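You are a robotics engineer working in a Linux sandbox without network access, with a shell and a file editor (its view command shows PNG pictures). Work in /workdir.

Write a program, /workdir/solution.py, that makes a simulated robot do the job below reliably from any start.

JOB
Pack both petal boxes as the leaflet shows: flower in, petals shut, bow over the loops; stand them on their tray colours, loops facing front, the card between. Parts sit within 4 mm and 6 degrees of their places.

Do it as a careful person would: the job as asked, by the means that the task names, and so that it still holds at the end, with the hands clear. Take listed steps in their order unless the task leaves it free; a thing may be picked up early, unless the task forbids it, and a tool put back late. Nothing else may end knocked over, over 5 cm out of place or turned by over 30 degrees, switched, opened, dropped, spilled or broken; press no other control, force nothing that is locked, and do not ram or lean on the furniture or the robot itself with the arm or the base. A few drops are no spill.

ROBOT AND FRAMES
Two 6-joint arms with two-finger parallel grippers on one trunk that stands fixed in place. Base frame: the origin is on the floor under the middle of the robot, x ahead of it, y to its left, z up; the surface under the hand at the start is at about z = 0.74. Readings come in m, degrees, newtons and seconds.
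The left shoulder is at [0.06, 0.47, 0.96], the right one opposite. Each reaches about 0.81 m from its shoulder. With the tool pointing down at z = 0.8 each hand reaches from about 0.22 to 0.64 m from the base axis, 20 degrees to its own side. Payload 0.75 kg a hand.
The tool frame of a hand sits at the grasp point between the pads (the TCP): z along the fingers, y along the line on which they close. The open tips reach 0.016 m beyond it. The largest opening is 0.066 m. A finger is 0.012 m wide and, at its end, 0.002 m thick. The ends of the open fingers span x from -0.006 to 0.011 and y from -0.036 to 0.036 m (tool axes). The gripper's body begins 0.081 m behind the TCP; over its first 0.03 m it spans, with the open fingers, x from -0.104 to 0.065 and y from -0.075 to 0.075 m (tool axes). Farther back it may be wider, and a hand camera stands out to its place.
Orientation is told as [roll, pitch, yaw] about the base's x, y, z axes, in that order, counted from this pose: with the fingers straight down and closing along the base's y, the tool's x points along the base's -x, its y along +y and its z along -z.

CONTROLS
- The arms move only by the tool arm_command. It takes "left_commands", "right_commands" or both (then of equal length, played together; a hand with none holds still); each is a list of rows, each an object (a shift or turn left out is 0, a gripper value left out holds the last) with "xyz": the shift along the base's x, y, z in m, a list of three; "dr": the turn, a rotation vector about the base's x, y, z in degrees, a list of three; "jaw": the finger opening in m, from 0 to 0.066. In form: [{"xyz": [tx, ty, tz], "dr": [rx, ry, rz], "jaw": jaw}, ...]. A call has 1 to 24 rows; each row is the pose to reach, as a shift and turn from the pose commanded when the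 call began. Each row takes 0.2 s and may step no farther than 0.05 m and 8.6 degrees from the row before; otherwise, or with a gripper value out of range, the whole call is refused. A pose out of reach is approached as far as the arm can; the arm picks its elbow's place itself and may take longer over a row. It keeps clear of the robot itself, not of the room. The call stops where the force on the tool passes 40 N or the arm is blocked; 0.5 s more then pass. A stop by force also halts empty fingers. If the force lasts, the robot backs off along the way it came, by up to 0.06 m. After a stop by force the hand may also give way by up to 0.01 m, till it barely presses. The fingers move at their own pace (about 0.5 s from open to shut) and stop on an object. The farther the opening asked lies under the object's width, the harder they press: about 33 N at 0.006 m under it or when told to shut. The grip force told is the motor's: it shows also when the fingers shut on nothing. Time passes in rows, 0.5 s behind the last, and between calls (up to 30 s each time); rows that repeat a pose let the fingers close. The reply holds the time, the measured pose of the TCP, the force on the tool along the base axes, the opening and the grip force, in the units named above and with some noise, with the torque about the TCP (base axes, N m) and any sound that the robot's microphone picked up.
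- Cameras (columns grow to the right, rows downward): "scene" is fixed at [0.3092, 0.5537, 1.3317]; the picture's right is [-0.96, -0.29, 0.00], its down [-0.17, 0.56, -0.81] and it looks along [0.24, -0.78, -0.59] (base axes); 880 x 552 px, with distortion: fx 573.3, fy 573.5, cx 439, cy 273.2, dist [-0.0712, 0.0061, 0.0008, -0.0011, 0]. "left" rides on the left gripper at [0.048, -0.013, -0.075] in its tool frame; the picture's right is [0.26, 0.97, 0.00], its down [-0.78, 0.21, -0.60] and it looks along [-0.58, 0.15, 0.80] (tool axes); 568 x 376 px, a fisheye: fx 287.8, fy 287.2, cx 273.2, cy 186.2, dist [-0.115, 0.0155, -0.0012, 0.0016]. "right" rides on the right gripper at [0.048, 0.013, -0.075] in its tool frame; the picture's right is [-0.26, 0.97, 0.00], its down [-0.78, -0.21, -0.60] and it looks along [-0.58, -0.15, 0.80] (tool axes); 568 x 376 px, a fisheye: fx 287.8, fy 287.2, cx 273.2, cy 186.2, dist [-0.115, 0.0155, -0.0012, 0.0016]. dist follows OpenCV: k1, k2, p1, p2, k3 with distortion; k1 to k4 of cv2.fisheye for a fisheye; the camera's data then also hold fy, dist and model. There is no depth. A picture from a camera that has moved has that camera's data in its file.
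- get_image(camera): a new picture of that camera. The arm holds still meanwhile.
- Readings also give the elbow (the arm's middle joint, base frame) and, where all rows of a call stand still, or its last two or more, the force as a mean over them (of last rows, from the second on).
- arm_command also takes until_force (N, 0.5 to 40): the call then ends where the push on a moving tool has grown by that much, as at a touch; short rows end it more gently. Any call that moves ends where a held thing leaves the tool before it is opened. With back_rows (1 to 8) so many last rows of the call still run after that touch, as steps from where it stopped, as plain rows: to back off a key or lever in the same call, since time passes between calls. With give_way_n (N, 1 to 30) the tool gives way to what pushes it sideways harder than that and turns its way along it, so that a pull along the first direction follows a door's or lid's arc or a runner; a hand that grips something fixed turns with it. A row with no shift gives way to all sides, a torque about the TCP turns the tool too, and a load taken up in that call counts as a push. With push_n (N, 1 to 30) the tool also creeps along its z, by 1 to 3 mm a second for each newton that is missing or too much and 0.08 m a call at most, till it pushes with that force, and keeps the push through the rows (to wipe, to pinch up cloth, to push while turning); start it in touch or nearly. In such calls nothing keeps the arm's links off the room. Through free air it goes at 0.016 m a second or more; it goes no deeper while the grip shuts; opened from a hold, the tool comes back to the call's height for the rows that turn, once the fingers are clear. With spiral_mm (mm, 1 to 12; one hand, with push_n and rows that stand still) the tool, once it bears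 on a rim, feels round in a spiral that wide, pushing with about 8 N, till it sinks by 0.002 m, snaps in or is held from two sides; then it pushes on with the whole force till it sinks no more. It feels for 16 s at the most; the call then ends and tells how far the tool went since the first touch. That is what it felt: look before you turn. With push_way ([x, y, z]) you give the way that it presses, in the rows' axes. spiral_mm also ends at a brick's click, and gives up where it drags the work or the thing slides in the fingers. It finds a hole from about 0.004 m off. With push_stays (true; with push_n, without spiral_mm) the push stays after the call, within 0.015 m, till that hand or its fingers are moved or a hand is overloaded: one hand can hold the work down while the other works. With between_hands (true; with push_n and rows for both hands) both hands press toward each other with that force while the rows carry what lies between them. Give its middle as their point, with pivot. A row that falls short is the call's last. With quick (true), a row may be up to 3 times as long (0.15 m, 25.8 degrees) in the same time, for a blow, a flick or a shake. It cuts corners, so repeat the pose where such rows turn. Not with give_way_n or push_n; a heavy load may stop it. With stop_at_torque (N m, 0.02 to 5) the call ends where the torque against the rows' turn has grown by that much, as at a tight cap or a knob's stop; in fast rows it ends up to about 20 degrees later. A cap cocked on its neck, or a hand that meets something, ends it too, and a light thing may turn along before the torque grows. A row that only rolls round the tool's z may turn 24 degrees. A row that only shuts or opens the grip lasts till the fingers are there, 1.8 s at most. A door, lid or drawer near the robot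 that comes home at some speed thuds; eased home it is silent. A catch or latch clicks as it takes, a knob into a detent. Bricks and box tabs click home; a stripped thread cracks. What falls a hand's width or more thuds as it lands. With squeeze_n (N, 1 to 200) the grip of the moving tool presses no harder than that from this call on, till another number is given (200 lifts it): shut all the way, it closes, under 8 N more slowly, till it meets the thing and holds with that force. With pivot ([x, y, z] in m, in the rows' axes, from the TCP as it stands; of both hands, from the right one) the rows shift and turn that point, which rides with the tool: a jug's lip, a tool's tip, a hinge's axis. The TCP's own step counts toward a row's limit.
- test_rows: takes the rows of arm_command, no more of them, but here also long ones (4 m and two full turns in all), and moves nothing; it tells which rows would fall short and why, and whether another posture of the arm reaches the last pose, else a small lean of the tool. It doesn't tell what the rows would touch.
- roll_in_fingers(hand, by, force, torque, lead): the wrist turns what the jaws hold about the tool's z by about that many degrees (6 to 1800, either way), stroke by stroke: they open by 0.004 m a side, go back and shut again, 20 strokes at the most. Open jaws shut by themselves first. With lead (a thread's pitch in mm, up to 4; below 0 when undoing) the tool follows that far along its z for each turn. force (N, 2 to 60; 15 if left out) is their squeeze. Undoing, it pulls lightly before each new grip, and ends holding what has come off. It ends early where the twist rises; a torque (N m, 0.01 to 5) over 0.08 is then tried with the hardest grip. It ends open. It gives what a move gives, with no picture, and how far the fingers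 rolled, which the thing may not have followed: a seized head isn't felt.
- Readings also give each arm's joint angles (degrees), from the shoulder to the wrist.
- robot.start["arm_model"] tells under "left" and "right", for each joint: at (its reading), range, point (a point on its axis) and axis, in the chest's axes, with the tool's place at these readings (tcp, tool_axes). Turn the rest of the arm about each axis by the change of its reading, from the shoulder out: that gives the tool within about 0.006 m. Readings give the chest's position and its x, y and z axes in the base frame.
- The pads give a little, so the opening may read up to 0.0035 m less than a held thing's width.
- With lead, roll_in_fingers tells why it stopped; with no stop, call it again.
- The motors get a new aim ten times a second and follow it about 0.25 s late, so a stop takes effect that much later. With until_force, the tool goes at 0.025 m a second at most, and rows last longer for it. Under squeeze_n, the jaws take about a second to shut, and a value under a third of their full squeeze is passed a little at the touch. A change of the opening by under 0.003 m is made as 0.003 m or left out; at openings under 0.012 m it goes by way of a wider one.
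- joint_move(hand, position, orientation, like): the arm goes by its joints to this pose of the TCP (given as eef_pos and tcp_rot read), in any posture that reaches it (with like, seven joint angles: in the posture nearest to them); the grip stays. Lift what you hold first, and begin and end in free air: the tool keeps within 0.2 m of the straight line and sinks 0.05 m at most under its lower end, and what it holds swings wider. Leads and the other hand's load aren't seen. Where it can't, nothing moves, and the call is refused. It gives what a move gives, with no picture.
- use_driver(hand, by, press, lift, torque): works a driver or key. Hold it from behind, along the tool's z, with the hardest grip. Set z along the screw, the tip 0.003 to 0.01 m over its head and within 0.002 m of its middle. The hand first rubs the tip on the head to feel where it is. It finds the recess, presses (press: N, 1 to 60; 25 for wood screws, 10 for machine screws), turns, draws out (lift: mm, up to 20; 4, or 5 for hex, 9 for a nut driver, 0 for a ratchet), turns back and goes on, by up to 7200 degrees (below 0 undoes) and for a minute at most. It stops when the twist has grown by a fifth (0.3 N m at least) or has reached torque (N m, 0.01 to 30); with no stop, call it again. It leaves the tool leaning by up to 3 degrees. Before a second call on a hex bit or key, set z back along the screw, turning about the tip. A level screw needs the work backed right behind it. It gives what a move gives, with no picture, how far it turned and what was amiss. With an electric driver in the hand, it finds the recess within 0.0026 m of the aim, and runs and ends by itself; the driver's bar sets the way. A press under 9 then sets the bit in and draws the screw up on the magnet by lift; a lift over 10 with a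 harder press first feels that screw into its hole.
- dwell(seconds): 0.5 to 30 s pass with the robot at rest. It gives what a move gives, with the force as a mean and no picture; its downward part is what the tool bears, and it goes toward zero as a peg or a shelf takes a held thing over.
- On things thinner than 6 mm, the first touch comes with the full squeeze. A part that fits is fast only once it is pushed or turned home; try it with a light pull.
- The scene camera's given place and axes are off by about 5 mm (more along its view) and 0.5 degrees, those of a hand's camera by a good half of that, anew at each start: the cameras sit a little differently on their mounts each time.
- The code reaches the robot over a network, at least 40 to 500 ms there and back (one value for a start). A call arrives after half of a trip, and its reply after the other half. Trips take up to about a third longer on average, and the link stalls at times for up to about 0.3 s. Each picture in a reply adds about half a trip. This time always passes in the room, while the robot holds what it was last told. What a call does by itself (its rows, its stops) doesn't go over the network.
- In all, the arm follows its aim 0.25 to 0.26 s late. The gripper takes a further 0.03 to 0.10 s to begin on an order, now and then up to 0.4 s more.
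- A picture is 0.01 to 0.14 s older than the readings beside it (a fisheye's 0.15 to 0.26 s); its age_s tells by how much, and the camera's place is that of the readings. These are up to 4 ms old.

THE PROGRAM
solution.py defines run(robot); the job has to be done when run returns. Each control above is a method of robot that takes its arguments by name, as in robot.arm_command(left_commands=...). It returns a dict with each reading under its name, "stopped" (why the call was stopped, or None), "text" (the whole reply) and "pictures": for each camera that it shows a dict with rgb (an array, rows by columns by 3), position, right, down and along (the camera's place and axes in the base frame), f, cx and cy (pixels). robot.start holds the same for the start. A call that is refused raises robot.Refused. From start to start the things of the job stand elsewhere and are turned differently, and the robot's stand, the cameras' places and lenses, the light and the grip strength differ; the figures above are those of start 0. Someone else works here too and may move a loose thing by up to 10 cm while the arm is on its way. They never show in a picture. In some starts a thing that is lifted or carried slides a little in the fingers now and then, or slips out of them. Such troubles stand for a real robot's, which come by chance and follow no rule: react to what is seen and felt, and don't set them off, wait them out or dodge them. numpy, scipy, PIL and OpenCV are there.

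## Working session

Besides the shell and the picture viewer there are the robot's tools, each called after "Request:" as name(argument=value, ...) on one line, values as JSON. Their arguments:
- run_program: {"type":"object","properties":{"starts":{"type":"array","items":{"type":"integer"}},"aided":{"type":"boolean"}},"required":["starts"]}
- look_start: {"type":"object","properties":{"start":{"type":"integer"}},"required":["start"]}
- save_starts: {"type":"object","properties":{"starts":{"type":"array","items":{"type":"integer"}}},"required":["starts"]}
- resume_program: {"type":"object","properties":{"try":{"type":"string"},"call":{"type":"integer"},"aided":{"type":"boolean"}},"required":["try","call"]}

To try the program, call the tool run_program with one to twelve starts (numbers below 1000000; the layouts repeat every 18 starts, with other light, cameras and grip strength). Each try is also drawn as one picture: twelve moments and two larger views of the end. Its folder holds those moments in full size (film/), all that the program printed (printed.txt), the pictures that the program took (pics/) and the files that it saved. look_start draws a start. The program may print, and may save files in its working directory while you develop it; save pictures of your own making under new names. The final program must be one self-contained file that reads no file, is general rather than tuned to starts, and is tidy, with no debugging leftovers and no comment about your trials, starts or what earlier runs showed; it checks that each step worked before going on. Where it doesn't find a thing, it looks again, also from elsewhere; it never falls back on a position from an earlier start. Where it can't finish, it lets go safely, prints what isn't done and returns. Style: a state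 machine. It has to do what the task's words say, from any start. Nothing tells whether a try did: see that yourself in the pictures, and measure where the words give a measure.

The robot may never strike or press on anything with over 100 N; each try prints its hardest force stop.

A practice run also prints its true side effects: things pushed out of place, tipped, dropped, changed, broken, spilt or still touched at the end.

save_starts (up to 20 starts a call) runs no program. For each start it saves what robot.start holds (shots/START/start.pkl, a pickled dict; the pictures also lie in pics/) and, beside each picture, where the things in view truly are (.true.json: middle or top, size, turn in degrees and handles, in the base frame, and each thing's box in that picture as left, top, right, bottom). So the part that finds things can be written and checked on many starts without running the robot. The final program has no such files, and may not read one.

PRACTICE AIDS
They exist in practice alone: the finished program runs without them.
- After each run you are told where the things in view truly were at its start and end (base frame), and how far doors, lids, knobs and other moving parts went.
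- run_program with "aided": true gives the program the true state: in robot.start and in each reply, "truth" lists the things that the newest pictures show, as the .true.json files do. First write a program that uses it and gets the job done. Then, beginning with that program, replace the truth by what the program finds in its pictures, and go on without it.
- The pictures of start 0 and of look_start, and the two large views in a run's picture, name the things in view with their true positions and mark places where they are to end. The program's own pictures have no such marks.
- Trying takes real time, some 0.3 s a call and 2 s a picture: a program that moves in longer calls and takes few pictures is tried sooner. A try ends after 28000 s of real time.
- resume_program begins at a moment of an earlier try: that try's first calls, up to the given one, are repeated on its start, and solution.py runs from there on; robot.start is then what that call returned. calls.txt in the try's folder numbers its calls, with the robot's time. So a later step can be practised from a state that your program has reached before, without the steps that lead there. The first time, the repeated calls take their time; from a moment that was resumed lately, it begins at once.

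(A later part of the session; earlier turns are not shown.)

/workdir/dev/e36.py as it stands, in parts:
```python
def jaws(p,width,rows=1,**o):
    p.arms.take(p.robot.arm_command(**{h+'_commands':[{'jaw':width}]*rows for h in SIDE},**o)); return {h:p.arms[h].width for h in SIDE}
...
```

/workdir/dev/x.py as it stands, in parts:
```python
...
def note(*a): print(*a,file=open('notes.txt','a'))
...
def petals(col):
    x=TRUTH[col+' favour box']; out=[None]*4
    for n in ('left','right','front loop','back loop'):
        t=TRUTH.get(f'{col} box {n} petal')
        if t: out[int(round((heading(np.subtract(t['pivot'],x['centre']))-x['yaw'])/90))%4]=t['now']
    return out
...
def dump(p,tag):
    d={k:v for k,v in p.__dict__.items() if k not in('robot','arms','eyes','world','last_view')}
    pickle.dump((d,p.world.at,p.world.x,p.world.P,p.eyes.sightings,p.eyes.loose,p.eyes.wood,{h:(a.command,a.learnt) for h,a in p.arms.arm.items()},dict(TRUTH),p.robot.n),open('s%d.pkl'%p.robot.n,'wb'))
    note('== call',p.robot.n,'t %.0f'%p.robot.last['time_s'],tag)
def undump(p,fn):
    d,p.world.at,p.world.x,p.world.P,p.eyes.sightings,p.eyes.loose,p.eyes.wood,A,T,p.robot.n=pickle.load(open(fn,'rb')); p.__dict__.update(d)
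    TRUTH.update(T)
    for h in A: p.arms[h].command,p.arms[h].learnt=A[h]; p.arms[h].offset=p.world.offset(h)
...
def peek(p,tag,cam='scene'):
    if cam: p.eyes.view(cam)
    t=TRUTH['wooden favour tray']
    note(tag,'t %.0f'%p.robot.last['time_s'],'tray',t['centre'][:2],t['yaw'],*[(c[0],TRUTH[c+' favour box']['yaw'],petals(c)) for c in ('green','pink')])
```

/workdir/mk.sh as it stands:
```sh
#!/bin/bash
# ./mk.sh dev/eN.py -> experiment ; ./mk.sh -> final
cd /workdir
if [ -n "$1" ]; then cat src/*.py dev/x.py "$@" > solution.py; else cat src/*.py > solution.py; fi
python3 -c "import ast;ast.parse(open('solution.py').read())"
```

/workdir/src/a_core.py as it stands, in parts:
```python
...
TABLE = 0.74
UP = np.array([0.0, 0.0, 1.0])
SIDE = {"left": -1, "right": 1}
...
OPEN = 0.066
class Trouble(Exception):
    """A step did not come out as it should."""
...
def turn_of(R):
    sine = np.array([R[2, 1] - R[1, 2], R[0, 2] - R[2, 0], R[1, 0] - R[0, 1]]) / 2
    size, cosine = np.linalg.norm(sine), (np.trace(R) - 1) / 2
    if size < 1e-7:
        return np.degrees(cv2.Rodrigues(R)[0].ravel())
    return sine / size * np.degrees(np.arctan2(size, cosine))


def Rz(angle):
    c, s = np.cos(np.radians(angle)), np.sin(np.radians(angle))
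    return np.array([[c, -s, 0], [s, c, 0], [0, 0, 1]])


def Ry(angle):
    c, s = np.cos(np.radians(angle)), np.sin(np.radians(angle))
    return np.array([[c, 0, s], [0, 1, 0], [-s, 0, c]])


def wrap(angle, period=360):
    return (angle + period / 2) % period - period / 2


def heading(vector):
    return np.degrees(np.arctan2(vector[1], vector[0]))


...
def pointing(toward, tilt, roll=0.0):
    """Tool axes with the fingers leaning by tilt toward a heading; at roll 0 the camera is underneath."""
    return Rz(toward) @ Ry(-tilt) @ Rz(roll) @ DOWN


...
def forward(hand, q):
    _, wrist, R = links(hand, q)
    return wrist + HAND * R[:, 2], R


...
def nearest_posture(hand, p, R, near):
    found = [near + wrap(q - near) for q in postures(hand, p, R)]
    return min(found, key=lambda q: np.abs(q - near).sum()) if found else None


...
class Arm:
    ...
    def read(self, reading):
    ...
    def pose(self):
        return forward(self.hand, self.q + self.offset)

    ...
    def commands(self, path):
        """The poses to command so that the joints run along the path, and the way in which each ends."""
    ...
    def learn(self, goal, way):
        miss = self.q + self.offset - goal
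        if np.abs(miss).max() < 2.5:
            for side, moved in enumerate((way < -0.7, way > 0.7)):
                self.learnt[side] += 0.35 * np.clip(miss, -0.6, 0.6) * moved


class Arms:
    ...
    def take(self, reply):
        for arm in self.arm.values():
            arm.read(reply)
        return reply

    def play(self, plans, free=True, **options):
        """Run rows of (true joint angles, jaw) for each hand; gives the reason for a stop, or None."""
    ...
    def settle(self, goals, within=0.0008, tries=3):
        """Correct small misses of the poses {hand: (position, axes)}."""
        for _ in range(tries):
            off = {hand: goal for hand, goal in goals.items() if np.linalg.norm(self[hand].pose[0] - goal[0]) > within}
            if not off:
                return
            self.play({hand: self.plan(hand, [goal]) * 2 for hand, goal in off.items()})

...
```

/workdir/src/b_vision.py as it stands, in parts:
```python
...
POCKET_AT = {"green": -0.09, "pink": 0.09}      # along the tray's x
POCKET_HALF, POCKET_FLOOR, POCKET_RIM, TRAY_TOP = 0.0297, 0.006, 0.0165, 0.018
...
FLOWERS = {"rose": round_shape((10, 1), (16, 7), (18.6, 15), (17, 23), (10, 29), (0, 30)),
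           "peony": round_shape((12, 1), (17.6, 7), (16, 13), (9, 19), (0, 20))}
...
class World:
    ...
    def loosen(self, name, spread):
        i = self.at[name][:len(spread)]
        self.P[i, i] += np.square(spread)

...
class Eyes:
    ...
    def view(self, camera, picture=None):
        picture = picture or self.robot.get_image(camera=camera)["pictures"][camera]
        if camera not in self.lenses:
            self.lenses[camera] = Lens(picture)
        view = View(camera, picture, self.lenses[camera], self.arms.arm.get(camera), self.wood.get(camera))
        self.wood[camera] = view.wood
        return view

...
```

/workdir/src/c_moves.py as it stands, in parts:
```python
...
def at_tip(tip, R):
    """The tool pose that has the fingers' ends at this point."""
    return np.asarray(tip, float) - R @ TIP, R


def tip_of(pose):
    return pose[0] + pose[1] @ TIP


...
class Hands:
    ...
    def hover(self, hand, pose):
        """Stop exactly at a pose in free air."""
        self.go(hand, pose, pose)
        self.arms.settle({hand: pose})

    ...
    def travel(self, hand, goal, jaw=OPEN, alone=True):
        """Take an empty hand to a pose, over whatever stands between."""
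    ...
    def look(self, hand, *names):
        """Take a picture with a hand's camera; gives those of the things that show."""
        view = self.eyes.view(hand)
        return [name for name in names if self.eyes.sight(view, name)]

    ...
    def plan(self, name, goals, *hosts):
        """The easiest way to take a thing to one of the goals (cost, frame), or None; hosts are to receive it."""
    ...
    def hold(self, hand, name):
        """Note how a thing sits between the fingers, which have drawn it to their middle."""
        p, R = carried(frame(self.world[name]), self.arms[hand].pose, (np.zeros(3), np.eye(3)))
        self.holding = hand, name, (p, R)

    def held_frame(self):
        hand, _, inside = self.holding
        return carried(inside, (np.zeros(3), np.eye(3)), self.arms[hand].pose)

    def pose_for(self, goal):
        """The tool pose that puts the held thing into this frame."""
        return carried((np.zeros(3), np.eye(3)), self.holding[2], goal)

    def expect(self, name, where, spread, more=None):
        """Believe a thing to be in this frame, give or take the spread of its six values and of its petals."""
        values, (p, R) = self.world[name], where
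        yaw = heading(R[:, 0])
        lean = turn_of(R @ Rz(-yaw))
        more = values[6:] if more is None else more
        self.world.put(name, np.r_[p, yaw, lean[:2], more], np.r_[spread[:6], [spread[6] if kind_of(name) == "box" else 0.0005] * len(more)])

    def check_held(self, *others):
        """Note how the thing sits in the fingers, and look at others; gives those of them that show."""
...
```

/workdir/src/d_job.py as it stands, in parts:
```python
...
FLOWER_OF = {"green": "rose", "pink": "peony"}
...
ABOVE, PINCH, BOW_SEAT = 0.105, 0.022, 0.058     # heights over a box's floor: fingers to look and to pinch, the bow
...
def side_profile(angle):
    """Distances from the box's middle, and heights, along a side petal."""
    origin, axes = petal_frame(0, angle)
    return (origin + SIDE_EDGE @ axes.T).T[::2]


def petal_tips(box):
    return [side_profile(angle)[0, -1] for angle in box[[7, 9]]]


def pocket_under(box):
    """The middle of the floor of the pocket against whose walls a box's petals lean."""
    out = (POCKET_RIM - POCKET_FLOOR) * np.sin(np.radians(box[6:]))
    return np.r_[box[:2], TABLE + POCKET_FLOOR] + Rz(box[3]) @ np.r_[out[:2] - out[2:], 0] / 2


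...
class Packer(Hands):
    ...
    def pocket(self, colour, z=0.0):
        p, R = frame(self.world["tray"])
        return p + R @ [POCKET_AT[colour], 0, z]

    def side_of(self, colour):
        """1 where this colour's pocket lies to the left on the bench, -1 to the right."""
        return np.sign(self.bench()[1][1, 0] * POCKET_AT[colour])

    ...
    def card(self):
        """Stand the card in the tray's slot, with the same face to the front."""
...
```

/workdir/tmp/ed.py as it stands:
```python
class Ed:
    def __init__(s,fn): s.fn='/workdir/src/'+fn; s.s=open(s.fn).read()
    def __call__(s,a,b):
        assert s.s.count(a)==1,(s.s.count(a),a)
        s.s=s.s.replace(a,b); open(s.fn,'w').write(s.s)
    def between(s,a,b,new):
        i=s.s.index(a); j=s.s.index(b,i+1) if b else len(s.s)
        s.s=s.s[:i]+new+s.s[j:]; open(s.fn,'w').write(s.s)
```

```bash
cd /workdir && cp -r src old/src_0400 && python3 - <<'EOF'
exec(open('/workdir/tmp/ed.py').read())
e=Ed('a_core.py')
e('''    def jaw(self, hand, width, rows=1, **options):
        self.take(self.robot.arm_command(**{hand + "_commands": [{"jaw": float(width)}] * rows}, **options))
        return self[hand].width
''','''    def jaws(self, hands, width, rows=1, **options):
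        self.take(self.robot.arm_command(**{hand + "_commands": [{"jaw": float(width)}] * rows for hand in hands}, **options))

    def jaw(self, hand, width, rows=1, **options):
        self.jaws([hand], width, rows, **options)
        return self[hand].width
''')
e=Ed('c_moves.py')
e('''    def go(self, hand, *waypoints, step=0.02, **options):
        stop = self.arms.play({hand: self.arms.plan(hand, waypoints, step)}, **options)
        if stop:
            raise Trouble(f"the {hand} hand was stopped: {stop}")
''','''    def together(self, paths, step=0.02, **options):
        """Move hands through their waypoints."""
        stop = self.arms.play({hand: self.arms.plan(hand, path, step) for hand, path in paths.items()}, **options)
        if stop:
            raise Trouble(f"a move was stopped: {stop}")

    def go(self, hand, *waypoints, **options):
        self.together({hand: waypoints}, **options)
''')
e=Ed('d_job.py')
e.between('    def over_box(self','    # ------------------------------------------------------------ bows, places and card','''    def hand_of(self, colour):
        return "left" if self.side_of(colour) > 0 else "right"

    def faces_front(self, colour):
        return abs(wrap(self.world[colour + " box"][3] - self.world["tray"][3], 180)) > 45

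    def twist_of(self, colour):
        """How far a box is from square with its pocket."""
        return wrap(self.world[colour + " box"][3] - self.world["tray"][3], 90)

    def tool_over(self, colour, twist=None):
        """Tool axes that close on a box's side petals and leave room for the other hand."""
        yaw = self.world[colour + " box"][3] + (0 if twist is None else twist - self.twist_of(colour))
        wish = 0 if self.faces_front(colour) else 90 * self.side_of(colour)
        return pointing(wish + wrap(yaw - wish, 180), 0)

    def see_box(self, hand, colour):
        name = colour + " box"
        self.world.loosen(name, [0.001, 0.001, 0.0003, 1.5, 0, 0, 4, 4, 4, 4])
        if not self.look(hand, name):
            raise Trouble(f"the {name} does not show on the tray")

    def over_box(self, colour, alone=True):
        """Bring its hand over a box and look at it from there."""
        name, hand = colour + " box", self.hand_of(colour)
        for _ in range(3):
            place = self.world[name][:3]
            self.travel(hand, at_tip(place + UP * ABOVE, self.tool_over(colour)), alone=alone)
            self.see_box(hand, colour)
            if np.linalg.norm(self.world[name][:3] - place) < 0.008:
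                return hand
        raise Trouble(f"the {name} does not stay in place")

    def sink(self, colour):
        """Press the box down into its pocket, whose rim raises the petals."""
        name, height = colour + " box", FLOWERS[FLOWER_OF[colour]][0][..., 2].max()
        hand = self.over_box(colour)
        for deeper in (0.001, 0.003, 0.005):
            box = self.world[name]
            R, floor = self.tool_over(colour) @ Ry(3), np.r_[box[:2], TABLE + POCKET_FLOOR]
            self.arms.jaw(hand, 0)
            self.go(hand, at_tip(box[:3] + UP * (height + 0.008), R), step=0.012)
            self.go(hand, *[at_tip(floor + UP * (height - deeper), R)] * 2, step=0.002, free=False)
            self.go(hand, at_tip(floor + UP * ABOVE, R), (*at_tip(floor + UP * ABOVE, R), OPEN), step=0.012)
            self.expect(name, (floor + UP * 0.002, Rz(box[3])), [0.002, 0.002, 0.0015, 2, 1.5, 1.5, 7], [17] * 4)
            self.see_box(hand, colour)
            if sum(petal_tips(self.world[name])) < OPEN - 0.006:
                return
        raise Trouble(f"the {name}'s petals stay too wide for the fingers")

    def pinch(self, *colours):
        """Slide the fingers down the outside of the boxes' side petals and press these shut."""
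        radii, heights = side_profile(9)
        paths, goals = {}, {}
        for colour in colours:
            box, hand, R = self.world[colour + " box"], self.hand_of(colour), self.tool_over(colour)
            tips, floor = petal_tips(box), pocket_under(box)
            between_tips = box[:3] + Rz(box[3]) @ [0, (tips[0] - tips[1]) / 2, 0]
            paths[hand] = [at_tip(between_tips + UP * z, R) for z in (0.09, 0.078, 0.066, 0.066, 0.052)] + [
                (*at_tip(floor + UP * z, R), np.clip(2 * np.interp(z, heights, radii) + 0.003, AROUND_BOW * (z > 0.04) or 0.055, OPEN))
                for z in np.arange(0.052, PINCH, -0.004)]
            goals[hand] = at_tip(floor + UP * PINCH, R)
            self.expect(colour + " box", (floor, Rz(box[3])), [0.001] * 3 + [1] * 4, [0] * 4)
        self.together(paths, free=False, squeeze_n=5)
        self.together({hand: [goal, goal] for hand, goal in goals.items()})
        self.arms.settle(goals)
        self.arms.jaws(goals, 0, squeeze_n=6)
        for hand in goals:
            if not 0.049 < self.arms[hand].width < 0.058:
                raise Trouble(f"the {hand} hand's grip on its box is {self.arms[hand].width * 1000:.0f} mm wide")

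    def over_floor(self, colour, z, twist):
        return at_tip(self.world[colour + " box"][:3] + UP * z, self.tool_over(colour, twist))

    def release(self, twists, petals):
        """Open the fingers round boxes that are twisted by so much in their pockets, rise and look."""
        self.arms.jaws([self.hand_of(colour) for colour in twists], OPEN, 2)
        self.together({self.hand_of(colour): [self.over_floor(colour, z, twist) for z in np.linspace(PINCH, ABOVE, 7)]
                       for colour, twist in twists.items()}, squeeze_n=200)
        for colour, twist in twists.items():
            box = self.world[colour + " box"]
            self.expect(colour + " box", (box[:3], Rz(box[3] + twist - self.twist_of(colour))), [0.002, 0.002, 0.0003, 1.5, 0.2, 0.2, 1], petals)
        for colour in twists:
            self.see_box(self.hand_of(colour), colour)

    def wedge(self, way):
        """Twist both pinched boxes, against each other, until their pockets' walls keep the petals shut."""
        ways = {colour: way * self.side_of(colour) for colour in POCKET_AT}
        self.together({self.hand_of(colour): [self.over_floor(colour, PINCH, way * twist) for twist in (0, 4, 8, 10, 10)]
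                       for colour, way in ways.items()}, free=False)
        self.release({colour: 4 * way for colour, way in ways.items()}, [1, 5, 1, 5])
        green, pink = (pocket_under(self.world[colour + " box"]) for colour in POCKET_AT)
        self.expect("tray", (np.r_[(green + pink)[:2] / 2, TABLE], Rz(heading(pink - green))), [0.002, 0.002, 0.0003, 1, 0.2, 0.2])

    def is_shut(self, colour):
        box = self.world[colour + " box"]
        return box[[6, 8]].max() < 3 and box[[7, 9]].max() < 6.3

    def both_over(self):
        for colour in sorted(POCKET_AT, key=lambda colour: abs(self.arms[self.hand_of(colour)].pose[0][1])):
            self.over_box(colour, alone=False)

    def shut(self):
        """Press the side petals shut, then the loop petals."""
        for way in (1, -1, 1, -1, 1):
            self.both_over()
            self.pinch(*POCKET_AT)
            self.wedge(way)
            if all(map(self.is_shut, POCKET_AT)):
                return
        raise Trouble("the petals do not stay shut")

''')
e.between('''    def faces_front(self, colour):
        return abs(wrap(self.world[colour + " box"][3] - self.world["tray"][3], 180)) > 45

    def stand''','    def card(self)','''    def stand(self, colour):
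        """Lift the box out of its pocket and stand it there with the loops facing front."""
        name, hand = colour + " box", self.over_box(colour)
        self.pinch(colour)
        self.hold(hand, name)
        floor, yaw = self.world[name][:3], self.world[name][3] - self.twist_of(colour)
        turned = yaw - 90 * self.side_of(colour)
        self.go(hand, *[self.pose_for((floor + UP * z, Rz(a))) for z, a in ((0, yaw), (0.021, yaw), (0.021, yaw), (0.021, turned))],
                step=0.007)
        self.check_held()
        self.hover(hand, self.pose_for((floor + UP * 0.017, Rz(turned))))
        self.go(hand, *[self.pose_for((floor - UP * 0.001, Rz(turned)))] * 2, step=0.003, free=False)
        if self.held_frame()[0][2] > floor[2] + 0.004:
            raise Trouble(f"the {name} does not go into its pocket")
        self.holding = None
        self.expect(name, (floor, Rz(turned)), [0.001] * 3 + [1] * 4)
        self.release({colour: 0}, [0, 15, 0, 15])

''')
e('AROUND_BOW * (z > 0.04) or 0.055','0.055')
e.between('''
    # ------------------------------------------------------------ tidying up''',None,'')
e("CAGE = 0.036                             # the fingers' opening round a corner of the tray\n",'')
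e('''        self.tray_home = None
''','')
e('''        self.tray_home = self.tray_home or start
''','')
EOF
cat > dev/e37.py <<'EOF'
def main(p):
    undump(p,'/workdir/runs/036_start9/s220.pkl')
    for f in (p.bow,p.stand):
        for c in FLOWER_OF: f(c); dump(p,f.__name__+' '+c); peek(p,'',None)
    for way in (1,-1):
        p.both_over(); p.pinch(*POCKET_AT); dump(p,'pinched'); p.wedge(way); peek(p,'RESULT',None); dump(p,'wedged')
    p.card(); dump(p,'card'); p.both_over(); peek(p,'after card',None)
EOF
./mk.sh dev/e37.py
```

```text
(no output)
```

Request:
resume_program(try="036_start9", call=220, aided=true)

```text
start 9: the program ran to its end; ended at 661 s after 122 calls; force stops 0; side effects: none; picture: runs/037_start9/film.png
truly, at the start (base frame, m): wooden favour tray middle [0.51, -0.004, 0.749], turned -80.0 degrees; green favour box middle [0.374, -0.015, 0.74], turned 61.0 degrees; yellow wax rose middle [0.258, 0.172, 0.755], turned -19.0 degrees; ribbon bow middle [0.438, 0.282, 0.746], turned 169.0 degrees; pink favour box middle [0.398, -0.227, 0.74], turned 99.0 degrees; purple wax peony middle [0.394, -0.398, 0.75], turned -135.0 degrees; ribbon bow middle [0.259, -0.261, 0.746], turned 107.0 degrees; greeting card middle [0.519, -0.218, 0.773], turned -95.0 degrees; pink box front loop petal middle [0.407, -0.283, 0.757], turned to 72.1 degrees (shut 0.0, open 70.0); pink box left petal middle [0.348, -0.235, 0.752], turned to 72.2 degrees (shut 0.0, open 70.0); pink box right petal middle [0.448, -0.219, 0.752], turned to 72.2 degrees (shut 0.0, open 70.0); pink box back loop petal middle [0.389, -0.171, 0.757], turned to 72.1 degrees (shut 0.0, open 70.0); card holder middle [0.519, -0.218, 0.75], turned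 -95.0 degrees; green box left petal middle [0.33, 0.009, 0.752], turned to 72.2 degrees (shut 0.0, open 70.0); green box back loop petal middle [0.401, 0.035, 0.757], turned to 72.1 degrees (shut 0.0, open 70.0); green box front loop petal middle [0.346, -0.065, 0.757], turned to 72.1 degrees (shut 0.0, open 70.0)
truly, at the end (base frame, m): wooden favour tray middle [0.326, -0.002, 0.749], turned -90.0 degrees; green favour box middle [0.325, 0.088, 0.746], turned -3.0 degrees; yellow wax rose middle [0.326, 0.087, 0.762], turned -112.0 degrees; ribbon bow middle [0.327, 0.088, 0.81], turned -3.0 degrees; pink favour box middle [0.326, -0.092, 0.746], turned -176.0 degrees; ribbon bow middle [0.327, -0.092, 0.81], turned -176.0 degrees; greeting card middle [0.328, -0.002, 0.771], turned -90.0 degrees; green box back loop petal middle [0.347, 0.087, 0.779], turned to -0.0 degrees (shut 0.0, open 70.0); pink box front loop petal middle [0.347, -0.09, 0.779], turned to -0.0 degrees (shut 0.0, open 70.0); green box front loop petal middle [0.304, 0.089, 0.779], turned to -0.0 degrees (shut 0.0, open 70.0); pink box back loop petal middle [0.304, -0.093, 0.779], turned to -0.0 degrees (shut 0.0, open 70.0); green box left petal middle [0.327, 0.115, 0.772], turned to 6.1 degrees (shut 0.0, open 70.0); green box right petal middle [0.324, 0.061, 0.772], turned to 6.0 degrees (shut 0.0, open 70.0); pink box right petal middle [0.324, -0.065, 0.772], turned to 5.5 degrees (shut 0.0, open 70.0); pink box left petal middle [0.328, -0.119, 0.772], turned to 5.9 degrees (shut 0.0, open 70.0); card holder middle [0.518, -0.218, 0.75], turned -95.0 degrees
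truly, parts that move: pink box front loop petal turns from 0 (shut) to 70 (open) degrees: 72.1 at the start, -0 to 72.1 on the way, -0 at the end; pink box left petal turns from 0 (shut) to 70 (open) degrees: 72.2 at the start, -0 to 72.2 on the way, 5.9 at the end; pink box right petal turns from 0 (shut) to 70 (open) degrees: 72.2 at the start, -0 to 72.2 on the way, 5.5 at the end; pink box back loop petal turns from 0 (shut) to 70 (open) degrees: 72.1 at the start, -0 to 72.1 on the way, -0 at the end; green box left petal turns from 0 (shut) to 70 (open) degrees: 72.2 at the start, -0 to 72.2 on the way, 6.1 at the end; green box back loop petal turns from 0 (shut) to 70 (open) degrees: 72.1 at the start, -0 to 72.1 on the way, -0 at the end; green box front loop petal turns from 0 (shut) to 70 (open) degrees: 72.1 at the start, -0 to 72.1 on the way, -0 at the end; green box right petal turns from 0 (shut) to 70 (open) degrees: 16.2 at the start, -0 to 16.2 on the way, 6 at the end
```

```bash
cd /workdir && cat runs/037_start9/notes.txt | cut -c1-200
```

```text
  c223 l second bow: fit 96 sight 100 sur 0 [438.  288.1 740.  -11.1  -0.   -0. ] true [438 282 746] yaw 169.0 tilt 0.0 
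  c230 l green box: fit 92 sight 69 sur 0 [332.2  92.2 746.   94.1  -0.   -0.    0.3   5.8   0.6   6. ] true [329  88 746] yaw 94.0 tilt 0.0 [0.6, 5.0, 0.5, 5.6]
  c230 l second bow: fit 96 sight 80 sur 0 [333.4  61.2 852.4 -86.3  -0.6   0.4] true [331  57 855] yaw 94.0 tilt 0.0 
  c238 l green box: fit 76 sight 54 sur 1 [332.1  92.1 746.   94.1  -0.    0.    0.2   6.    0.6   6.2] true [330  88 746] yaw 93.0 tilt 0.0 [-0.0, 9.0, -0.0, 3.7]
  c238 l second bow: fit 80 sight 100 sur 0 [332.6  91.4 805.9 -87.   -1.4   0.8] true [330  88 810] yaw 93.0 tilt 1.0 
== call 238 t 465 bow green
 t 465 tray [0.329, -0.002] -90.0 ('g', 93.0, [-0.0, 9.0, -0.0, 3.7]) ('p', 86.0, [0.4, 4.4, 0.8, 6.4])
  c241 r first bow: fit 95 sight 94 sur 1 [ 263.5 -258.5  740.   -72.3    0.     0. ] true [ 259 -261  746] yaw 107.0 tilt 0.0 
  c248 r pink box: fit 92 sight 60 sur 1 [333.5 -87.4 746.  -93.1   0.   -0.   -0.1   6.1   1.1   5.5] true [329 -92 746] yaw 86.0 tilt 0.0 [0.4, 4.4, 0.8, 6.4]
  c248 r first bow: fit 92 sight 82 sur 1 [332.3 -56.3 850.  -92.    1.    1.8] true [329 -60 854] yaw 87.0 tilt 0.0 
  c258 r pink box: fit 74 sight 39 sur 2 [333.2 -87.3 746.  -93.1   0.   -0.   -0.2   6.3   1.2   5.5] true [330 -91 746] yaw 87.0 tilt 0.0 [-0.0, 9.4, -0.0, 4.1]
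  c258 r first bow: fit 95 sight 86 sur 0 [334.5 -85.9 805.8 -92.9   0.6   0.7] true [330 -91 810] yaw 86.0 tilt 2.0 
== call 258 t 503 bow pink
 t 503 tray [0.329, -0.002] -90.0 ('g', 93.0, [-0.0, 9.2, -0.0, 4.0]) ('p', 87.0, [-0.0, 9.4, -0.0, 4.1])
  c261 l green box: fit 80 sight 54 sur 1 [332.   92.2 746.   93.6  -0.    0.    1.7   8.6   1.2   5.5] true [330  88 746] yaw 93.0 tilt 0.0 [-0.0, 9.2, -0.0, 4.0]
  c266 l green box: fit 80 sight 47 sur 3 [335.6  92.5 769.3   1.3   0.6  -2.9  -1.1  -0.9   0.9  -0.1] true [331  87 768] yaw 0.0 tilt 0.0 [-0.0, -0.0, -0.0, -0.0]
  c274 l green box: fit 81 sight 54 sur 3 [330.6  94.  746.    0.6  -0.   -0.    1.7  19.3   0.9  11.6] true [328  87 746] yaw 0.0 tilt 0.0 [-0.0, 24.8, -0.0, 2.9]
== call 274 t 537 stand green
 t 537 tray [0.329, -0.002] -90.0 ('g', 0.0, [-0.0, 24.8, -0.0, 2.9]) ('p', 87.0, [-0.0, 9.9, -0.0, 4.9])
  c277 r pink box: fit 71 sight 60 sur 2 [333.3 -87.5 746.  -92.4   0.   -0.   -1.3   5.7   1.2  10.3] true [330 -91 746] yaw 87.0 tilt 0.0 [-0.0, 9.9, -0.0, 4.9]
  c284 r pink box: fit 74 sight 44 sur 2 [334.6 -87.8 768.4   0.7  -0.7  -2.   -0.8  -0.    0.9  -0.5] true [328 -92 768] yaw -180.0 tilt 1.0 [-0.0, -0.0, -0.0, -0.0]
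  c290 r pink box: fit 89 sight 73 sur 2 [331.9 -88.5 746.    0.2   0.   -0.    0.   12.6   2.4  17.9] true [327 -91 746] yaw 180.0 tilt 0.0 [-0.0, 21.1, -0.0, 6.9]
== call 290 t 571 stand pink
 t 571 tray [0.328, -0.002] -90.0 ('g', 0.0, [-0.0, 24.9, -0.0, 4.4]) ('p', 180.0, [-0.0, 21.1, -0.0, 6.9])
  c292 r pink box: fit 88 sight 71 sur 0 [332.1 -88.2 746.    0.1   0.   -0.    0.   11.5   2.4  19.1] true [327 -91 746] yaw 180.0 tilt 0.0 [-0.0, 21.1, -0.0, 6.9]
  c294 l green box: fit 84 sight 53 sur 0 [330.4  93.8 746.    0.   -0.   -0.    1.6  21.4   1.   10.7] true [327  86 746] yaw 0.0 tilt 0.0 [-0.0, 24.9, -0.0, 4.4]
== call 300 t 588 pinched
  c304 l green box: fit 74 sight 45 sur 1 [330.3  93.3 746.    4.    0.    0.   -0.2   5.3   0.4   6.1] true [327  89 746] yaw 4.0 tilt 0.0 [-0.0, 3.4, -0.0, 7.4]
  c305 r pink box: fit 71 sight 54 sur 1 [331.4 -87.5 746.   -3.3  -0.   -0.    1.    6.5   1.2   6.6] true [326 -92 746] yaw 176.0 tilt 0.0 [-0.0, 3.6, -0.0, 6.9]
RESULT t 594 tray [0.327, -0.002] -90.0 ('g', 4.0, [-0.0, 3.4, -0.0, 7.4]) ('p', 176.0, [-0.0, 3.6, -0.0, 6.9])
== call 305 t 594 wedged
  c307 r pink box: fit 79 sight 50 sur 0 [331.3 -87.3 746.   -3.7   0.   -0.    1.    5.9   1.3   7.3] true [326 -92 746] yaw 176.0 tilt 0.0 [-0.0, 3.6, -0.0, 6.9]
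  c309 l green box: fit 89 sight 40 sur 0 [330.3  93.1 746.    3.8   0.    0.   -0.1   6.4  -0.1   6. ] true [327  89 746] yaw 4.0 tilt 0.0 [-0.0, 3.4, -0.0, 7.4]
== call 314 t 608 pinched
  c318 l green box: fit 80 sight 53 sur 0 [329.5  93.1 746.   -3.6  -0.   -0.    1.    6.    1.6   4.4] true [325  89 746] yaw -4.0 tilt 0.0 [-0.0, 5.4, -0.0, 5.3]
  c319 r pink box: fit 79 sight 53 sur 0 [330.2 -87.4 746.    3.8   0.   -0.    1.    4.6   0.1   6. ] true [326 -91 746] yaw -176.0 tilt 0.0 [-0.0, 5.1, -0.0, 4.7]
RESULT t 614 tray [0.326, -0.001] -90.0 ('g', -4.0, [-0.0, 5.4, -0.0, 5.3]) ('p', -176.0, [-0.0, 5.1, -0.0, 4.7])
== call 319 t 614 wedged
  c322 r card: fit 85 sight 100 sur 0 [ 524.7 -212.   748.2   85.3    0.     0.     0. ] true [ 519 -218  773] yaw -95.0 tilt 0.0 
  c329 r tray: fit 76 sight 100 sur 0 [329.5   2.7 740.  -89.5   0.   -0. ] true [326  -1 749] yaw -90.0 tilt 0.0 
  c329 r card: fit 88 sight 54 sur 1 [345.1   3.  781.2  90.    0.6  -0.6   0. ] true [341  -2 805] yaw -90.0 tilt 0.0 
  c338 r card: fit 53 sight 98 sur 1 [329.6   2.1 745.1  89.4   1.6   1.8   0. ] true [328  -2 771] yaw -90.0 tilt 8.0 
  c338 r card: fit 80 sight 100 sur 5 [329.8   3.4 746.   90.1   0.9   6.4   0. ] true [328  -2 771] yaw -90.0 tilt 8.0 
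  c338 r card: fit 80 sight 100 sur 5 [329.8   3.4 746.   90.1   0.9   6.4   0. ] true [328  -2 771] yaw -90.0 tilt 8.0 
== call 338 t 650 card
  c340 r pink box: fit 86 sight 47 sur 0 [330.  -87.4 746.    3.6   0.   -0.    1.    4.7  -0.8   7.1] true [326 -92 746] yaw -176.0 tilt 0.0 [-0.0, 5.9, -0.0, 5.5]
  c342 l green box: fit 78 sight 49 sur 0 [329.4  92.8 746.   -3.4  -0.   -0.    1.    6.7   1.5   5.7] true [325  88 746] yaw -3.0 tilt 0.0 [-0.0, 6.1, -0.0, 6.0]
after card t 660 tray [0.326, -0.002] -90.0 ('g', -3.0, [-0.0, 6.1, -0.0, 6.0]) ('p', -176.0, [-0.0, 5.9, -0.0, 5.5])
```

```bash
cd /workdir
python3 - <<'EOF'
exec(open('/workdir/tmp/pre.py').read())
for a in (0,3,5,7):
    r,h=side_profile(a); print(a,[round(float(np.interp(z/1e3,h,r))*1e3,1) for z in (22,30,38,42,44,46,48,50,52)])
EOF
cat > dev/e38.py <<'EOF'
def by_bow(p,h,way,top,sq=4,off=0,back=4):
    note('by_bow h',h,'way',way,'top',top,'sq',sq,'off',off)
    C=list(POCKET_AT); H={c:p.hand_of(c) for c in C}
    F={c:pocket_under(p.world[c+' box'])+[0,off*1e-3*p.side_of(c),0] for c in C}; tw0={c:p.twist_of(c) for c in C}
    def pose(c,z,t): return at_tip(F[c]+UP*z,p.tool_over(c,t))
    p.together({H[c]:[pose(c,z,tw0[c]) for z in (.09,.075,.06,h*1e-3+.002,h*1e-3,h*1e-3)] for c in C},squeeze_n=sq)
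    goals={H[c]:pose(c,h*1e-3,tw0[c]) for c in C}; p.arms.settle(goals,.0005)
    p.arms.jaws(SIDE,0,squeeze_n=sq); peek(p,'  gripped w %s miss %s'%([p.arms[x].width for x in SIDE],[(tip_of(p.arms[x].pose)-tip_of(goals[x]))*1e3 for x in SIDE]))
    W={c:way*p.side_of(c) for c in C}
    p.together({H[c]:[pose(c,h*1e-3,t) for t in (*np.linspace(tw0[c],W[c]*top,8),W[c]*top)] for c in C},free=False)
    peek(p,'  twisted miss %s'%([(tip_of(p.arms[x].pose)-tip_of(goals[x]))*1e3 for x in SIDE])); note('     bows',[TRUTH[b]['yaw'] for b in ('bow0','bow1')])
    if back is not None: p.together({H[c]:[pose(c,h*1e-3,W[c]*back)]*2 for c in C},free=False); peek(p,'  back')
    p.arms.jaws(SIDE,OPEN,2)
    p.together({H[c]:[pose(c,z,W[c]*4) for z in np.linspace(h*1e-3,ABOVE,5)] for c in C},squeeze_n=200)
    for c in C:
        box=p.world[c+' box']; p.expect(c+' box',(box[:3],Rz(box[3]+4*W[c]-p.twist_of(c))),[.001,.001,.0003,1,.2,.2,1],[0,5,0,5])
    for c in C: p.see_box(H[c],c)
    peek(p,'  RESULT',None); note('     bows',[(TRUTH[b]['yaw'],TRUTH[b]['tilt']) for b in ('bow0','bow1')])
def main(p):
    undump(p,'/workdir/runs/037_start9/s338.pkl'); p.both_over()
    by_bow(p,48,1,14); dump(p,'w')
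    by_bow(p,46,-1,14); dump(p,'w')
    by_bow(p,44,1,14); dump(p,'w')
EOF
./mk.sh dev/e38.py
```

```text
0 [27.2, 25.9, 23.2, 21.1, 19.8, 18.3, 16.5, 14.4, 11.9]
3 [28.3, 27.4, 25.2, 23.4, 22.3, 21.0, 19.4, 17.7, 15.5]
5 [29.1, 28.4, 26.5, 24.9, 23.9, 22.7, 21.3, 19.7, 17.7]
7 [29.8, 29.4, 27.9, 26.4, 25.5, 24.4, 23.1, 21.6, 19.8]
```

Request:
resume_program(try="037_start9", call=338, aided=true)

```text
start 9: the program ran to its end; ended at 721 s after 44 calls; force stops 0; side effects: none; picture: runs/038_start9/film.png
truly, at the start (base frame, m): wooden favour tray middle [0.51, -0.004, 0.749], turned -80.0 degrees; green favour box middle [0.374, -0.015, 0.74], turned 61.0 degrees; yellow wax rose middle [0.258, 0.172, 0.755], turned -19.0 degrees; ribbon bow middle [0.438, 0.282, 0.746], turned 169.0 degrees; pink favour box middle [0.398, -0.227, 0.74], turned 99.0 degrees; purple wax peony middle [0.394, -0.398, 0.75], turned -135.0 degrees; ribbon bow middle [0.259, -0.261, 0.746], turned 107.0 degrees; greeting card middle [0.519, -0.218, 0.773], turned -95.0 degrees; pink box front loop petal middle [0.407, -0.283, 0.757], turned to 72.1 degrees (shut 0.0, open 70.0); pink box left petal middle [0.348, -0.235, 0.752], turned to 72.2 degrees (shut 0.0, open 70.0); pink box right petal middle [0.448, -0.219, 0.752], turned to 72.2 degrees (shut 0.0, open 70.0); pink box back loop petal middle [0.389, -0.171, 0.757], turned to 72.1 degrees (shut 0.0, open 70.0); card holder middle [0.519, -0.218, 0.75], turned -95.0 degrees; green box left petal middle [0.33, 0.009, 0.752], turned to 72.2 degrees (shut 0.0, open 70.0); green box back loop petal middle [0.401, 0.035, 0.757], turned to 72.1 degrees (shut 0.0, open 70.0); green box front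 loop petal middle [0.346, -0.065, 0.757], turned to 72.1 degrees (shut 0.0, open 70.0)
truly, at the end (base frame, m): wooden favour tray middle [0.326, -0.002, 0.749], turned -90.0 degrees; green favour box middle [0.325, 0.088, 0.746], turned 4.0 degrees; yellow wax rose middle [0.326, 0.086, 0.762], turned -105.0 degrees; ribbon bow middle [0.327, 0.088, 0.81], turned 4.0 degrees; pink favour box middle [0.326, -0.092, 0.746], turned 177.0 degrees; purple wax peony middle [0.326, -0.091, 0.757], turned -48.0 degrees; ribbon bow middle [0.327, -0.092, 0.81], turned 177.0 degrees; greeting card middle [0.329, -0.002, 0.771], turned -90.0 degrees; pink box front loop petal middle [0.347, -0.093, 0.779], turned to -0.0 degrees (shut 0.0, open 70.0); green box back loop petal middle [0.347, 0.089, 0.779], turned to -0.0 degrees (shut 0.0, open 70.0); pink box back loop petal middle [0.305, -0.091, 0.779], turned to -0.0 degrees (shut 0.0, open 70.0); green box front loop petal middle [0.304, 0.086, 0.779], turned to -0.0 degrees (shut 0.0, open 70.0); pink box right petal middle [0.328, -0.065, 0.772], turned to 6.0 degrees (shut 0.0, open 70.0); green box right petal middle [0.327, 0.062, 0.772], turned to 2.5 degrees (shut 0.0, open 70.0); pink box left petal middle [0.324, -0.119, 0.772], turned to 6.3 degrees (shut 0.0, open 70.0); green box left petal middle [0.323, 0.116, 0.772], turned to 8.9 degrees (shut 0.0, open 70.0)
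truly, parts that move: pink box front loop petal turns from 0 (shut) to 70 (open) degrees: 72.1 at the start, -0 to 72.1 on the way, -0 at the end; pink box left petal turns from 0 (shut) to 70 (open) degrees: 72.2 at the start, -0 to 72.2 on the way, 6.3 at the end; pink box right petal turns from 0 (shut) to 70 (open) degrees: 72.2 at the start, -0 to 72.2 on the way, 6 at the end; pink box back loop petal turns from 0 (shut) to 70 (open) degrees: 72.1 at the start, -0 to 72.1 on the way, -0 at the end; green box left petal turns from 0 (shut) to 70 (open) degrees: 72.2 at the start, -0 to 72.2 on the way, 8.9 at the end; green box back loop petal turns from 0 (shut) to 70 (open) degrees: 72.1 at the start, -0 to 72.1 on the way, -0 at the end; green box front loop petal turns from 0 (shut) to 70 (open) degrees: 72.1 at the start, -0 to 72.1 on the way, -0 at the end; green box right petal turns from 0 (shut) to 70 (open) degrees: 5.6 at the start, -0 to 7.9 on the way, 2.5 at the end
```

```bash
cd /workdir && cat runs/038_start9/notes.txt | cut -c1-230
```

```text
  c340 r pink box: fit 80 sight 50 sur 0 [330.  -87.5 746.    3.7   0.   -0.    1.    4.9  -0.3   7.3] true [326 -92 746] yaw -176.0 tilt 0.0 [-0.0, 5.9, -0.0, 5.5]
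  c342 l green box: fit 87 sight 49 sur 0 [329.3  92.7 746.   -3.6  -0.   -0.    1.    7.1   2.7   5.5] true [325  88 746] yaw -3.0 tilt 0.0 [-0.0, 6.1, -0.0, 6.0]
by_bow h 48 way 1 top 14 sq 4 off 0
  gripped w [0.0385, 0.0386] miss [array([-0.75,  0.48, -0.65]), array([-0.58, -0.49, -1.84])] t 670 tray [0.326, -0.002] -90.0 ('g', -4.0, [0.0, 0.1, -0.0, 0.0]) ('p', -177.0, [0.0, -0.0, 0.0, -0.0])
  twisted miss [array([-1.26, -0.37,  0.15]), array([-0.6 ,  0.45, -0.13])] t 674 tray [0.326, -0.002] -90.0 ('g', 5.0, [-0.0, -0.0, -0.0, -0.0]) ('p', 175.0, [-0.0, -0.0, -0.0, -0.0])
     bows [12.0, 168.0]
  back t 676 tray [0.326, -0.002] -90.0 ('g', 4.0, [-0.0, -0.0, -0.0, 1.8]) ('p', 176.0, [0.0, 0.1, 0.0, 0.3])
  c355 l green box: fit 77 sight 53 sur 1 [329.   93.2 746.    4.   -0.   -0.    0.    8.8  -0.3   5. ] true [326  88 746] yaw 4.0 tilt 0.0 [-0.0, 10.2, -0.0, 2.2]
  c356 r pink box: fit 75 sight 50 sur 0 [330.1 -87.5 746.   -3.6   0.    0.   -0.1   4.4  -1.1   5.3] true [326 -92 746] yaw 176.0 tilt 0.0 [-0.0, 5.3, -0.0, 4.8]
  RESULT t 680 tray [0.326, -0.002] -90.0 ('g', 4.0, [-0.0, 10.2, -0.0, 2.2]) ('p', 176.0, [-0.0, 5.3, -0.0, 4.8])
     bows [(4.0, 4), (176.0, 1)]
== call 356 t 680 w
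by_bow h 46 way -1 top 14 sq 4 off 0
  gripped w [0.0391, 0.0409] miss [array([-0.06, -0.3 ,  0.04]), array([-0.91, -0.4 , -2.02])] t 688 tray [0.326, -0.002] -90.0 ('g', 4.0, [-0.0, -0.0, -0.0, -0.0]) ('p', 176.0, [-0.0, -0.0, -0.0, -0.0])
  twisted miss [array([ 0.49, -0.72,  0.7 ]), array([0.22, 0.45, 1.1 ])] t 692 tray [0.326, -0.002] -90.0 ('g', -5.0, [-0.0, -0.0, -0.0, -0.0]) ('p', -175.0, [-0.0, -0.0, -0.0, -0.0])
     bows [-7.0, -170.0]
  back t 694 tray [0.326, -0.002] -90.0 ('g', -4.0, [-0.0, -0.0, -0.0, -0.0]) ('p', -176.0, [-0.0, -0.0, -0.0, -0.0])
  c367 l green box: fit 74 sight 47 sur 0 [329.   92.7 746.   -3.6   0.   -0.    0.    4.3  -0.2   6.8] true [325  89 746] yaw -4.0 tilt 0.0 [-0.0, 2.8, -0.0, 7.9]
  c368 r pink box: fit 87 sight 53 sur 1 [330.1 -87.6 746.    3.7   0.   -0.    0.1   3.9  -1.4   8.6] true [326 -91 746] yaw -176.0 tilt 0.0 [-0.0, 9.2, -0.0, 2.4]
  RESULT t 699 tray [0.326, -0.002] -90.0 ('g', -4.0, [-0.0, 2.8, -0.0, 7.9]) ('p', -176.0, [-0.0, 9.2, -0.0, 2.4])
     bows [(1.0, 1), (-176.0, 2)]
== call 368 t 699 w
by_bow h 44 way 1 top 14 sq 4 off 0
  gripped w [0.0386, 0.0414] miss [array([ 1.44, -0.96,  3.12]), array([ 0.  ,  0.17, -0.36])] t 709 tray [0.326, -0.002] -90.0 ('g', -3.0, [0.1, -0.0, 0.0, -0.0]) ('p', -176.0, [-0.0, -0.0, -0.0, -0.0])
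  twisted miss [array([3.2 , 0.24, 2.84]), array([-0.67,  0.55,  1.5 ])] t 713 tray [0.326, -0.002] -90.0 ('g', 5.0, [-0.0, -0.0, -0.0, -0.0]) ('p', 175.0, [-0.0, -0.0, -0.0, -0.0])
     bows [7.0, 175.0]
  back t 716 tray [0.326, -0.002] -90.0 ('g', 4.0, [-0.0, -0.0, -0.0, -0.0]) ('p', 176.0, [-0.0, -0.0, -0.0, -0.0])
  c381 l green box: fit 89 sight 45 sur 1 [328.8  92.8 746.    4.2  -0.   -0.    0.    8.3  -0.6   4.3] true [325  88 746] yaw 4.0 tilt 0.0 [-0.0, 8.9, -0.0, 2.5]
  c382 r pink box: fit 77 sight 50 sur 0 [330.1 -87.5 746.   -3.    0.    0.   -0.2   5.4  -0.6   5.1] true [326 -92 746] yaw 177.0 tilt 0.0 [-0.0, 6.3, -0.0, 6.0]
  RESULT t 720 tray [0.326, -0.002] -90.0 ('g', 4.0, [-0.0, 8.9, -0.0, 2.5]) ('p', 177.0, [-0.0, 6.3, -0.0, 6.0])
     bows [(4.0, 4), (177.0, 4)]
== call 382 t 720 w
```

```bash
cd /workdir
python3 - <<'EOF'
exec(open('/workdir/tmp/ed.py').read())
e=Ed('a_core.py')
e.between('    def play(self','    def plan(self','''    def send(self, rows, **options):
        """Command rows of (position, axes, jaw) for each hand; gives the reason for a stop, or None."""
        count = max(len(r) for r in rows.values())
        for first in range(0, count, 24):
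            call, ends = {}, {}
            for hand, poses in rows.items():
                piece = (poses + poses[-1:] * count)[first:min(first + 24, count)]
                p0, R0 = self[hand].command
                call[hand + "_commands"] = [
                    {"xyz": (p - p0).tolist(), "dr": turn_of(R @ R0.T).tolist(), **({} if jaw is None else {"jaw": float(jaw)})}
                    for p, R, jaw in piece]
                ends[hand] = piece[-1][:2]
            reply = self.take(self.robot.arm_command(**call, **options))
            stop = reply["stopped"] or next((key for key in reply if "out of reach" in key), None)
            for hand in rows:
                self[hand].command = self[hand].read_pose if stop else ends[hand]
            if stop:
                return stop
        return None

    def play(self, plans, free=True, **options):
        """Run rows of (true joint angles, jaw) for each hand; gives the reason for a stop, or None."""
        rows, ways = {}, {}
        for hand, plan in plans.items():
            poses, ways[hand] = self[hand].commands([q for q, _ in plan])
            rows[hand], last = [], self[hand].command
            for pose, (_, jaw) in zip(poses, plan):
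                rows[hand] += [(*piece, jaw) for piece in between(last, pose, 0.048, 8.3)]
                last = pose
        stop = self.send(rows, **options)
        if free and not stop:
            for hand, plan in plans.items():
                self[hand].learn(plan[-1][0], ways[hand])
        return stop

    def nudge(self, joint, steps):
        """Shift the command of one joint by these steps for each hand, so that the other joints stay as they are."""
        rows = {}
        for hand, angles in steps.items():
            q = nearest_posture(hand, *self[hand].command, self[hand].q)
            rows[hand] = [(*forward(hand, q + angle * np.eye(6)[joint]), None) for angle in angles]
        return self.send(rows)

''')
EOF
cat > dev/e39.py <<'EOF'
def main(p):
    undump(p,'/workdir/runs/037_start9/s338.pkl'); p.both_over()
    A=p.arms; C=list(POCKET_AT); H={c:p.hand_of(c) for c in C}
    p.pinch(*C); A.jaws(SIDE,OPEN,2)
    W={H[c]:np.sign(p.twist_of(c)) for c in C}; roll={h:-SIDE[h]*W[h] for h in SIDE}
    A.nudge(4,{h:[.3,.6,.6,.5,.45,.45] for h in SIDE}); A.nudge(4,{h:[-.15,-.3,-.3] for h in SIDE})
    q0={h:A[h].q.copy() for h in SIDE}; y0={h:A[h].pose[0].copy() for h in SIDE}
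    for k in range(9):
        A.jaws(SIDE,0,squeeze_n=6); ya={h:A[h].pose[0]-y0[h] for h in SIDE}; w=[A[h].width for h in SIDE]
        A.nudge(5,{h:[roll[h]*t for t in (2,4,4)] for h in SIDE}); yb={h:A[h].pose[0]-y0[h] for h in SIDE}
        if k in(0,4): p.eyes.view('left'); p.eyes.view('right')
        A.jaws(SIDE,OPEN,2)
        p.eyes.view('left'); p.eyes.view('right')
        peek(p,'%d'%k,None); note('     w',w,*[(h[0],ya[h]*1e3,yb[h]*1e3,(A[h].pose[0]-y0[h])*1e3,A[h].q-q0[h]) for h in SIDE])
        A.nudge(5,{h:[roll[h]*t for t in (-4,-4)] for h in SIDE})
        A.nudge(4,{h:[-.08,-.08] for h in SIDE})
    dump(p,'end')
EOF
./mk.sh dev/e39.py
```

```text
(no output)
```

Request:
resume_program(try="037_start9", call=338, aided=true)

```text
start 9: the program ran to its end; ended at 758 s after 80 calls; force stops 0; side effects: favour green left is still touched; favour pink left is still touched; picture: runs/039_start9/film.png
truly, at the start (base frame, m): wooden favour tray middle [0.51, -0.004, 0.749], turned -80.0 degrees; green favour box middle [0.374, -0.015, 0.74], turned 61.0 degrees; yellow wax rose middle [0.258, 0.172, 0.755], turned -19.0 degrees; ribbon bow middle [0.438, 0.282, 0.746], turned 169.0 degrees; pink favour box middle [0.398, -0.227, 0.74], turned 99.0 degrees; purple wax peony middle [0.394, -0.398, 0.75], turned -135.0 degrees; ribbon bow middle [0.259, -0.261, 0.746], turned 107.0 degrees; greeting card middle [0.519, -0.218, 0.773], turned -95.0 degrees; pink box front loop petal middle [0.407, -0.283, 0.757], turned to 72.1 degrees (shut 0.0, open 70.0); pink box left petal middle [0.348, -0.235, 0.752], turned to 72.2 degrees (shut 0.0, open 70.0); pink box right petal middle [0.448, -0.219, 0.752], turned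 to 72.2 degrees (shut 0.0, open 70.0); pink box back loop petal middle [0.389, -0.171, 0.757], turned to 72.1 degrees (shut 0.0, open 70.0); card holder middle [0.519, -0.218, 0.75], turned -95.0 degrees; green box left petal middle [0.33, 0.009, 0.752], turned to 72.2 degrees (shut 0.0, open 70.0); green box back loop petal middle [0.401, 0.035, 0.757], turned to 72.1 degrees (shut 0.0, open 70.0); green box front loop petal middle [0.346, -0.065, 0.757], turned to 72.1 degrees (shut 0.0, open 70.0)
truly, at the end (base frame, m): wooden favour tray middle [0.334, -0.002, 0.749], turned -90.0 degrees; green favour box middle [0.336, 0.086, 0.746], turned -1.0 degrees; yellow wax rose middle [0.335, 0.087, 0.762], turned -114.0 degrees; ribbon bow middle [0.337, 0.086, 0.81], turned -1.0 degrees; pink favour box middle [0.335, -0.091, 0.746], turned -179.0 degrees; ribbon bow middle [0.336, -0.091, 0.81], turned -179.0 degrees; greeting card middle [0.337, -0.003, 0.771], turned -90.0 degrees; pink box back loop petal middle [0.314, -0.091, 0.779], turned to -0.0 degrees (shut 0.0, open 70.0); green box front loop petal middle [0.314, 0.086, 0.779], turned to -0.0 degrees (shut 0.0, open 70.0); pink box front loop petal middle [0.356, -0.091, 0.779], turned to -0.0 degrees (shut 0.0, open 70.0); green box back loop petal middle [0.357, 0.085, 0.779], turned to -0.0 degrees (shut 0.0, open 70.0); pink box right petal middle [0.335, -0.065, 0.772], turned to 2.7 degrees (shut 0.0, open 70.0); green box right petal middle [0.335, 0.06, 0.772], turned to 2.6 degrees (shut 0.0, open 70.0); pink box left petal middle [0.335, -0.12, 0.772], turned to 10.8 degrees (shut 0.0, open 70.0); green box left petal middle [0.336, 0.114, 0.772], turned to 9.3 degrees (shut 0.0, open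 70.0); card holder middle [0.518, -0.218, 0.75], turned -95.0 degrees
truly, parts that move: pink box front loop petal turns from 0 (shut) to 70 (open) degrees: 72.1 at the start, -0 to 72.1 on the way, -0 at the end; pink box left petal turns from 0 (shut) to 70 (open) degrees: 72.2 at the start, -0 to 72.2 on the way, 10.8 at the end; pink box right petal turns from 0 (shut) to 70 (open) degrees: 72.2 at the start, -0 to 72.2 on the way, 2.7 at the end; pink box back loop petal turns from 0 (shut) to 70 (open) degrees: 72.1 at the start, -0 to 72.1 on the way, -0 at the end; green box left petal turns from 0 (shut) to 70 (open) degrees: 72.2 at the start, -0 to 72.2 on the way, 9.3 at the end; green box back loop petal turns from 0 (shut) to 70 (open) degrees: 72.1 at the start, -0 to 72.1 on the way, -0 at the end; green box front loop petal turns from 0 (shut) to 70 (open) degrees: 72.1 at the start, -0 to 72.1 on the way, -0 at the end; green box right petal turns from 0 (shut) to 70 (open) degrees: 6 at the start, -0 to 6 on the way, 2.6 at the end
```

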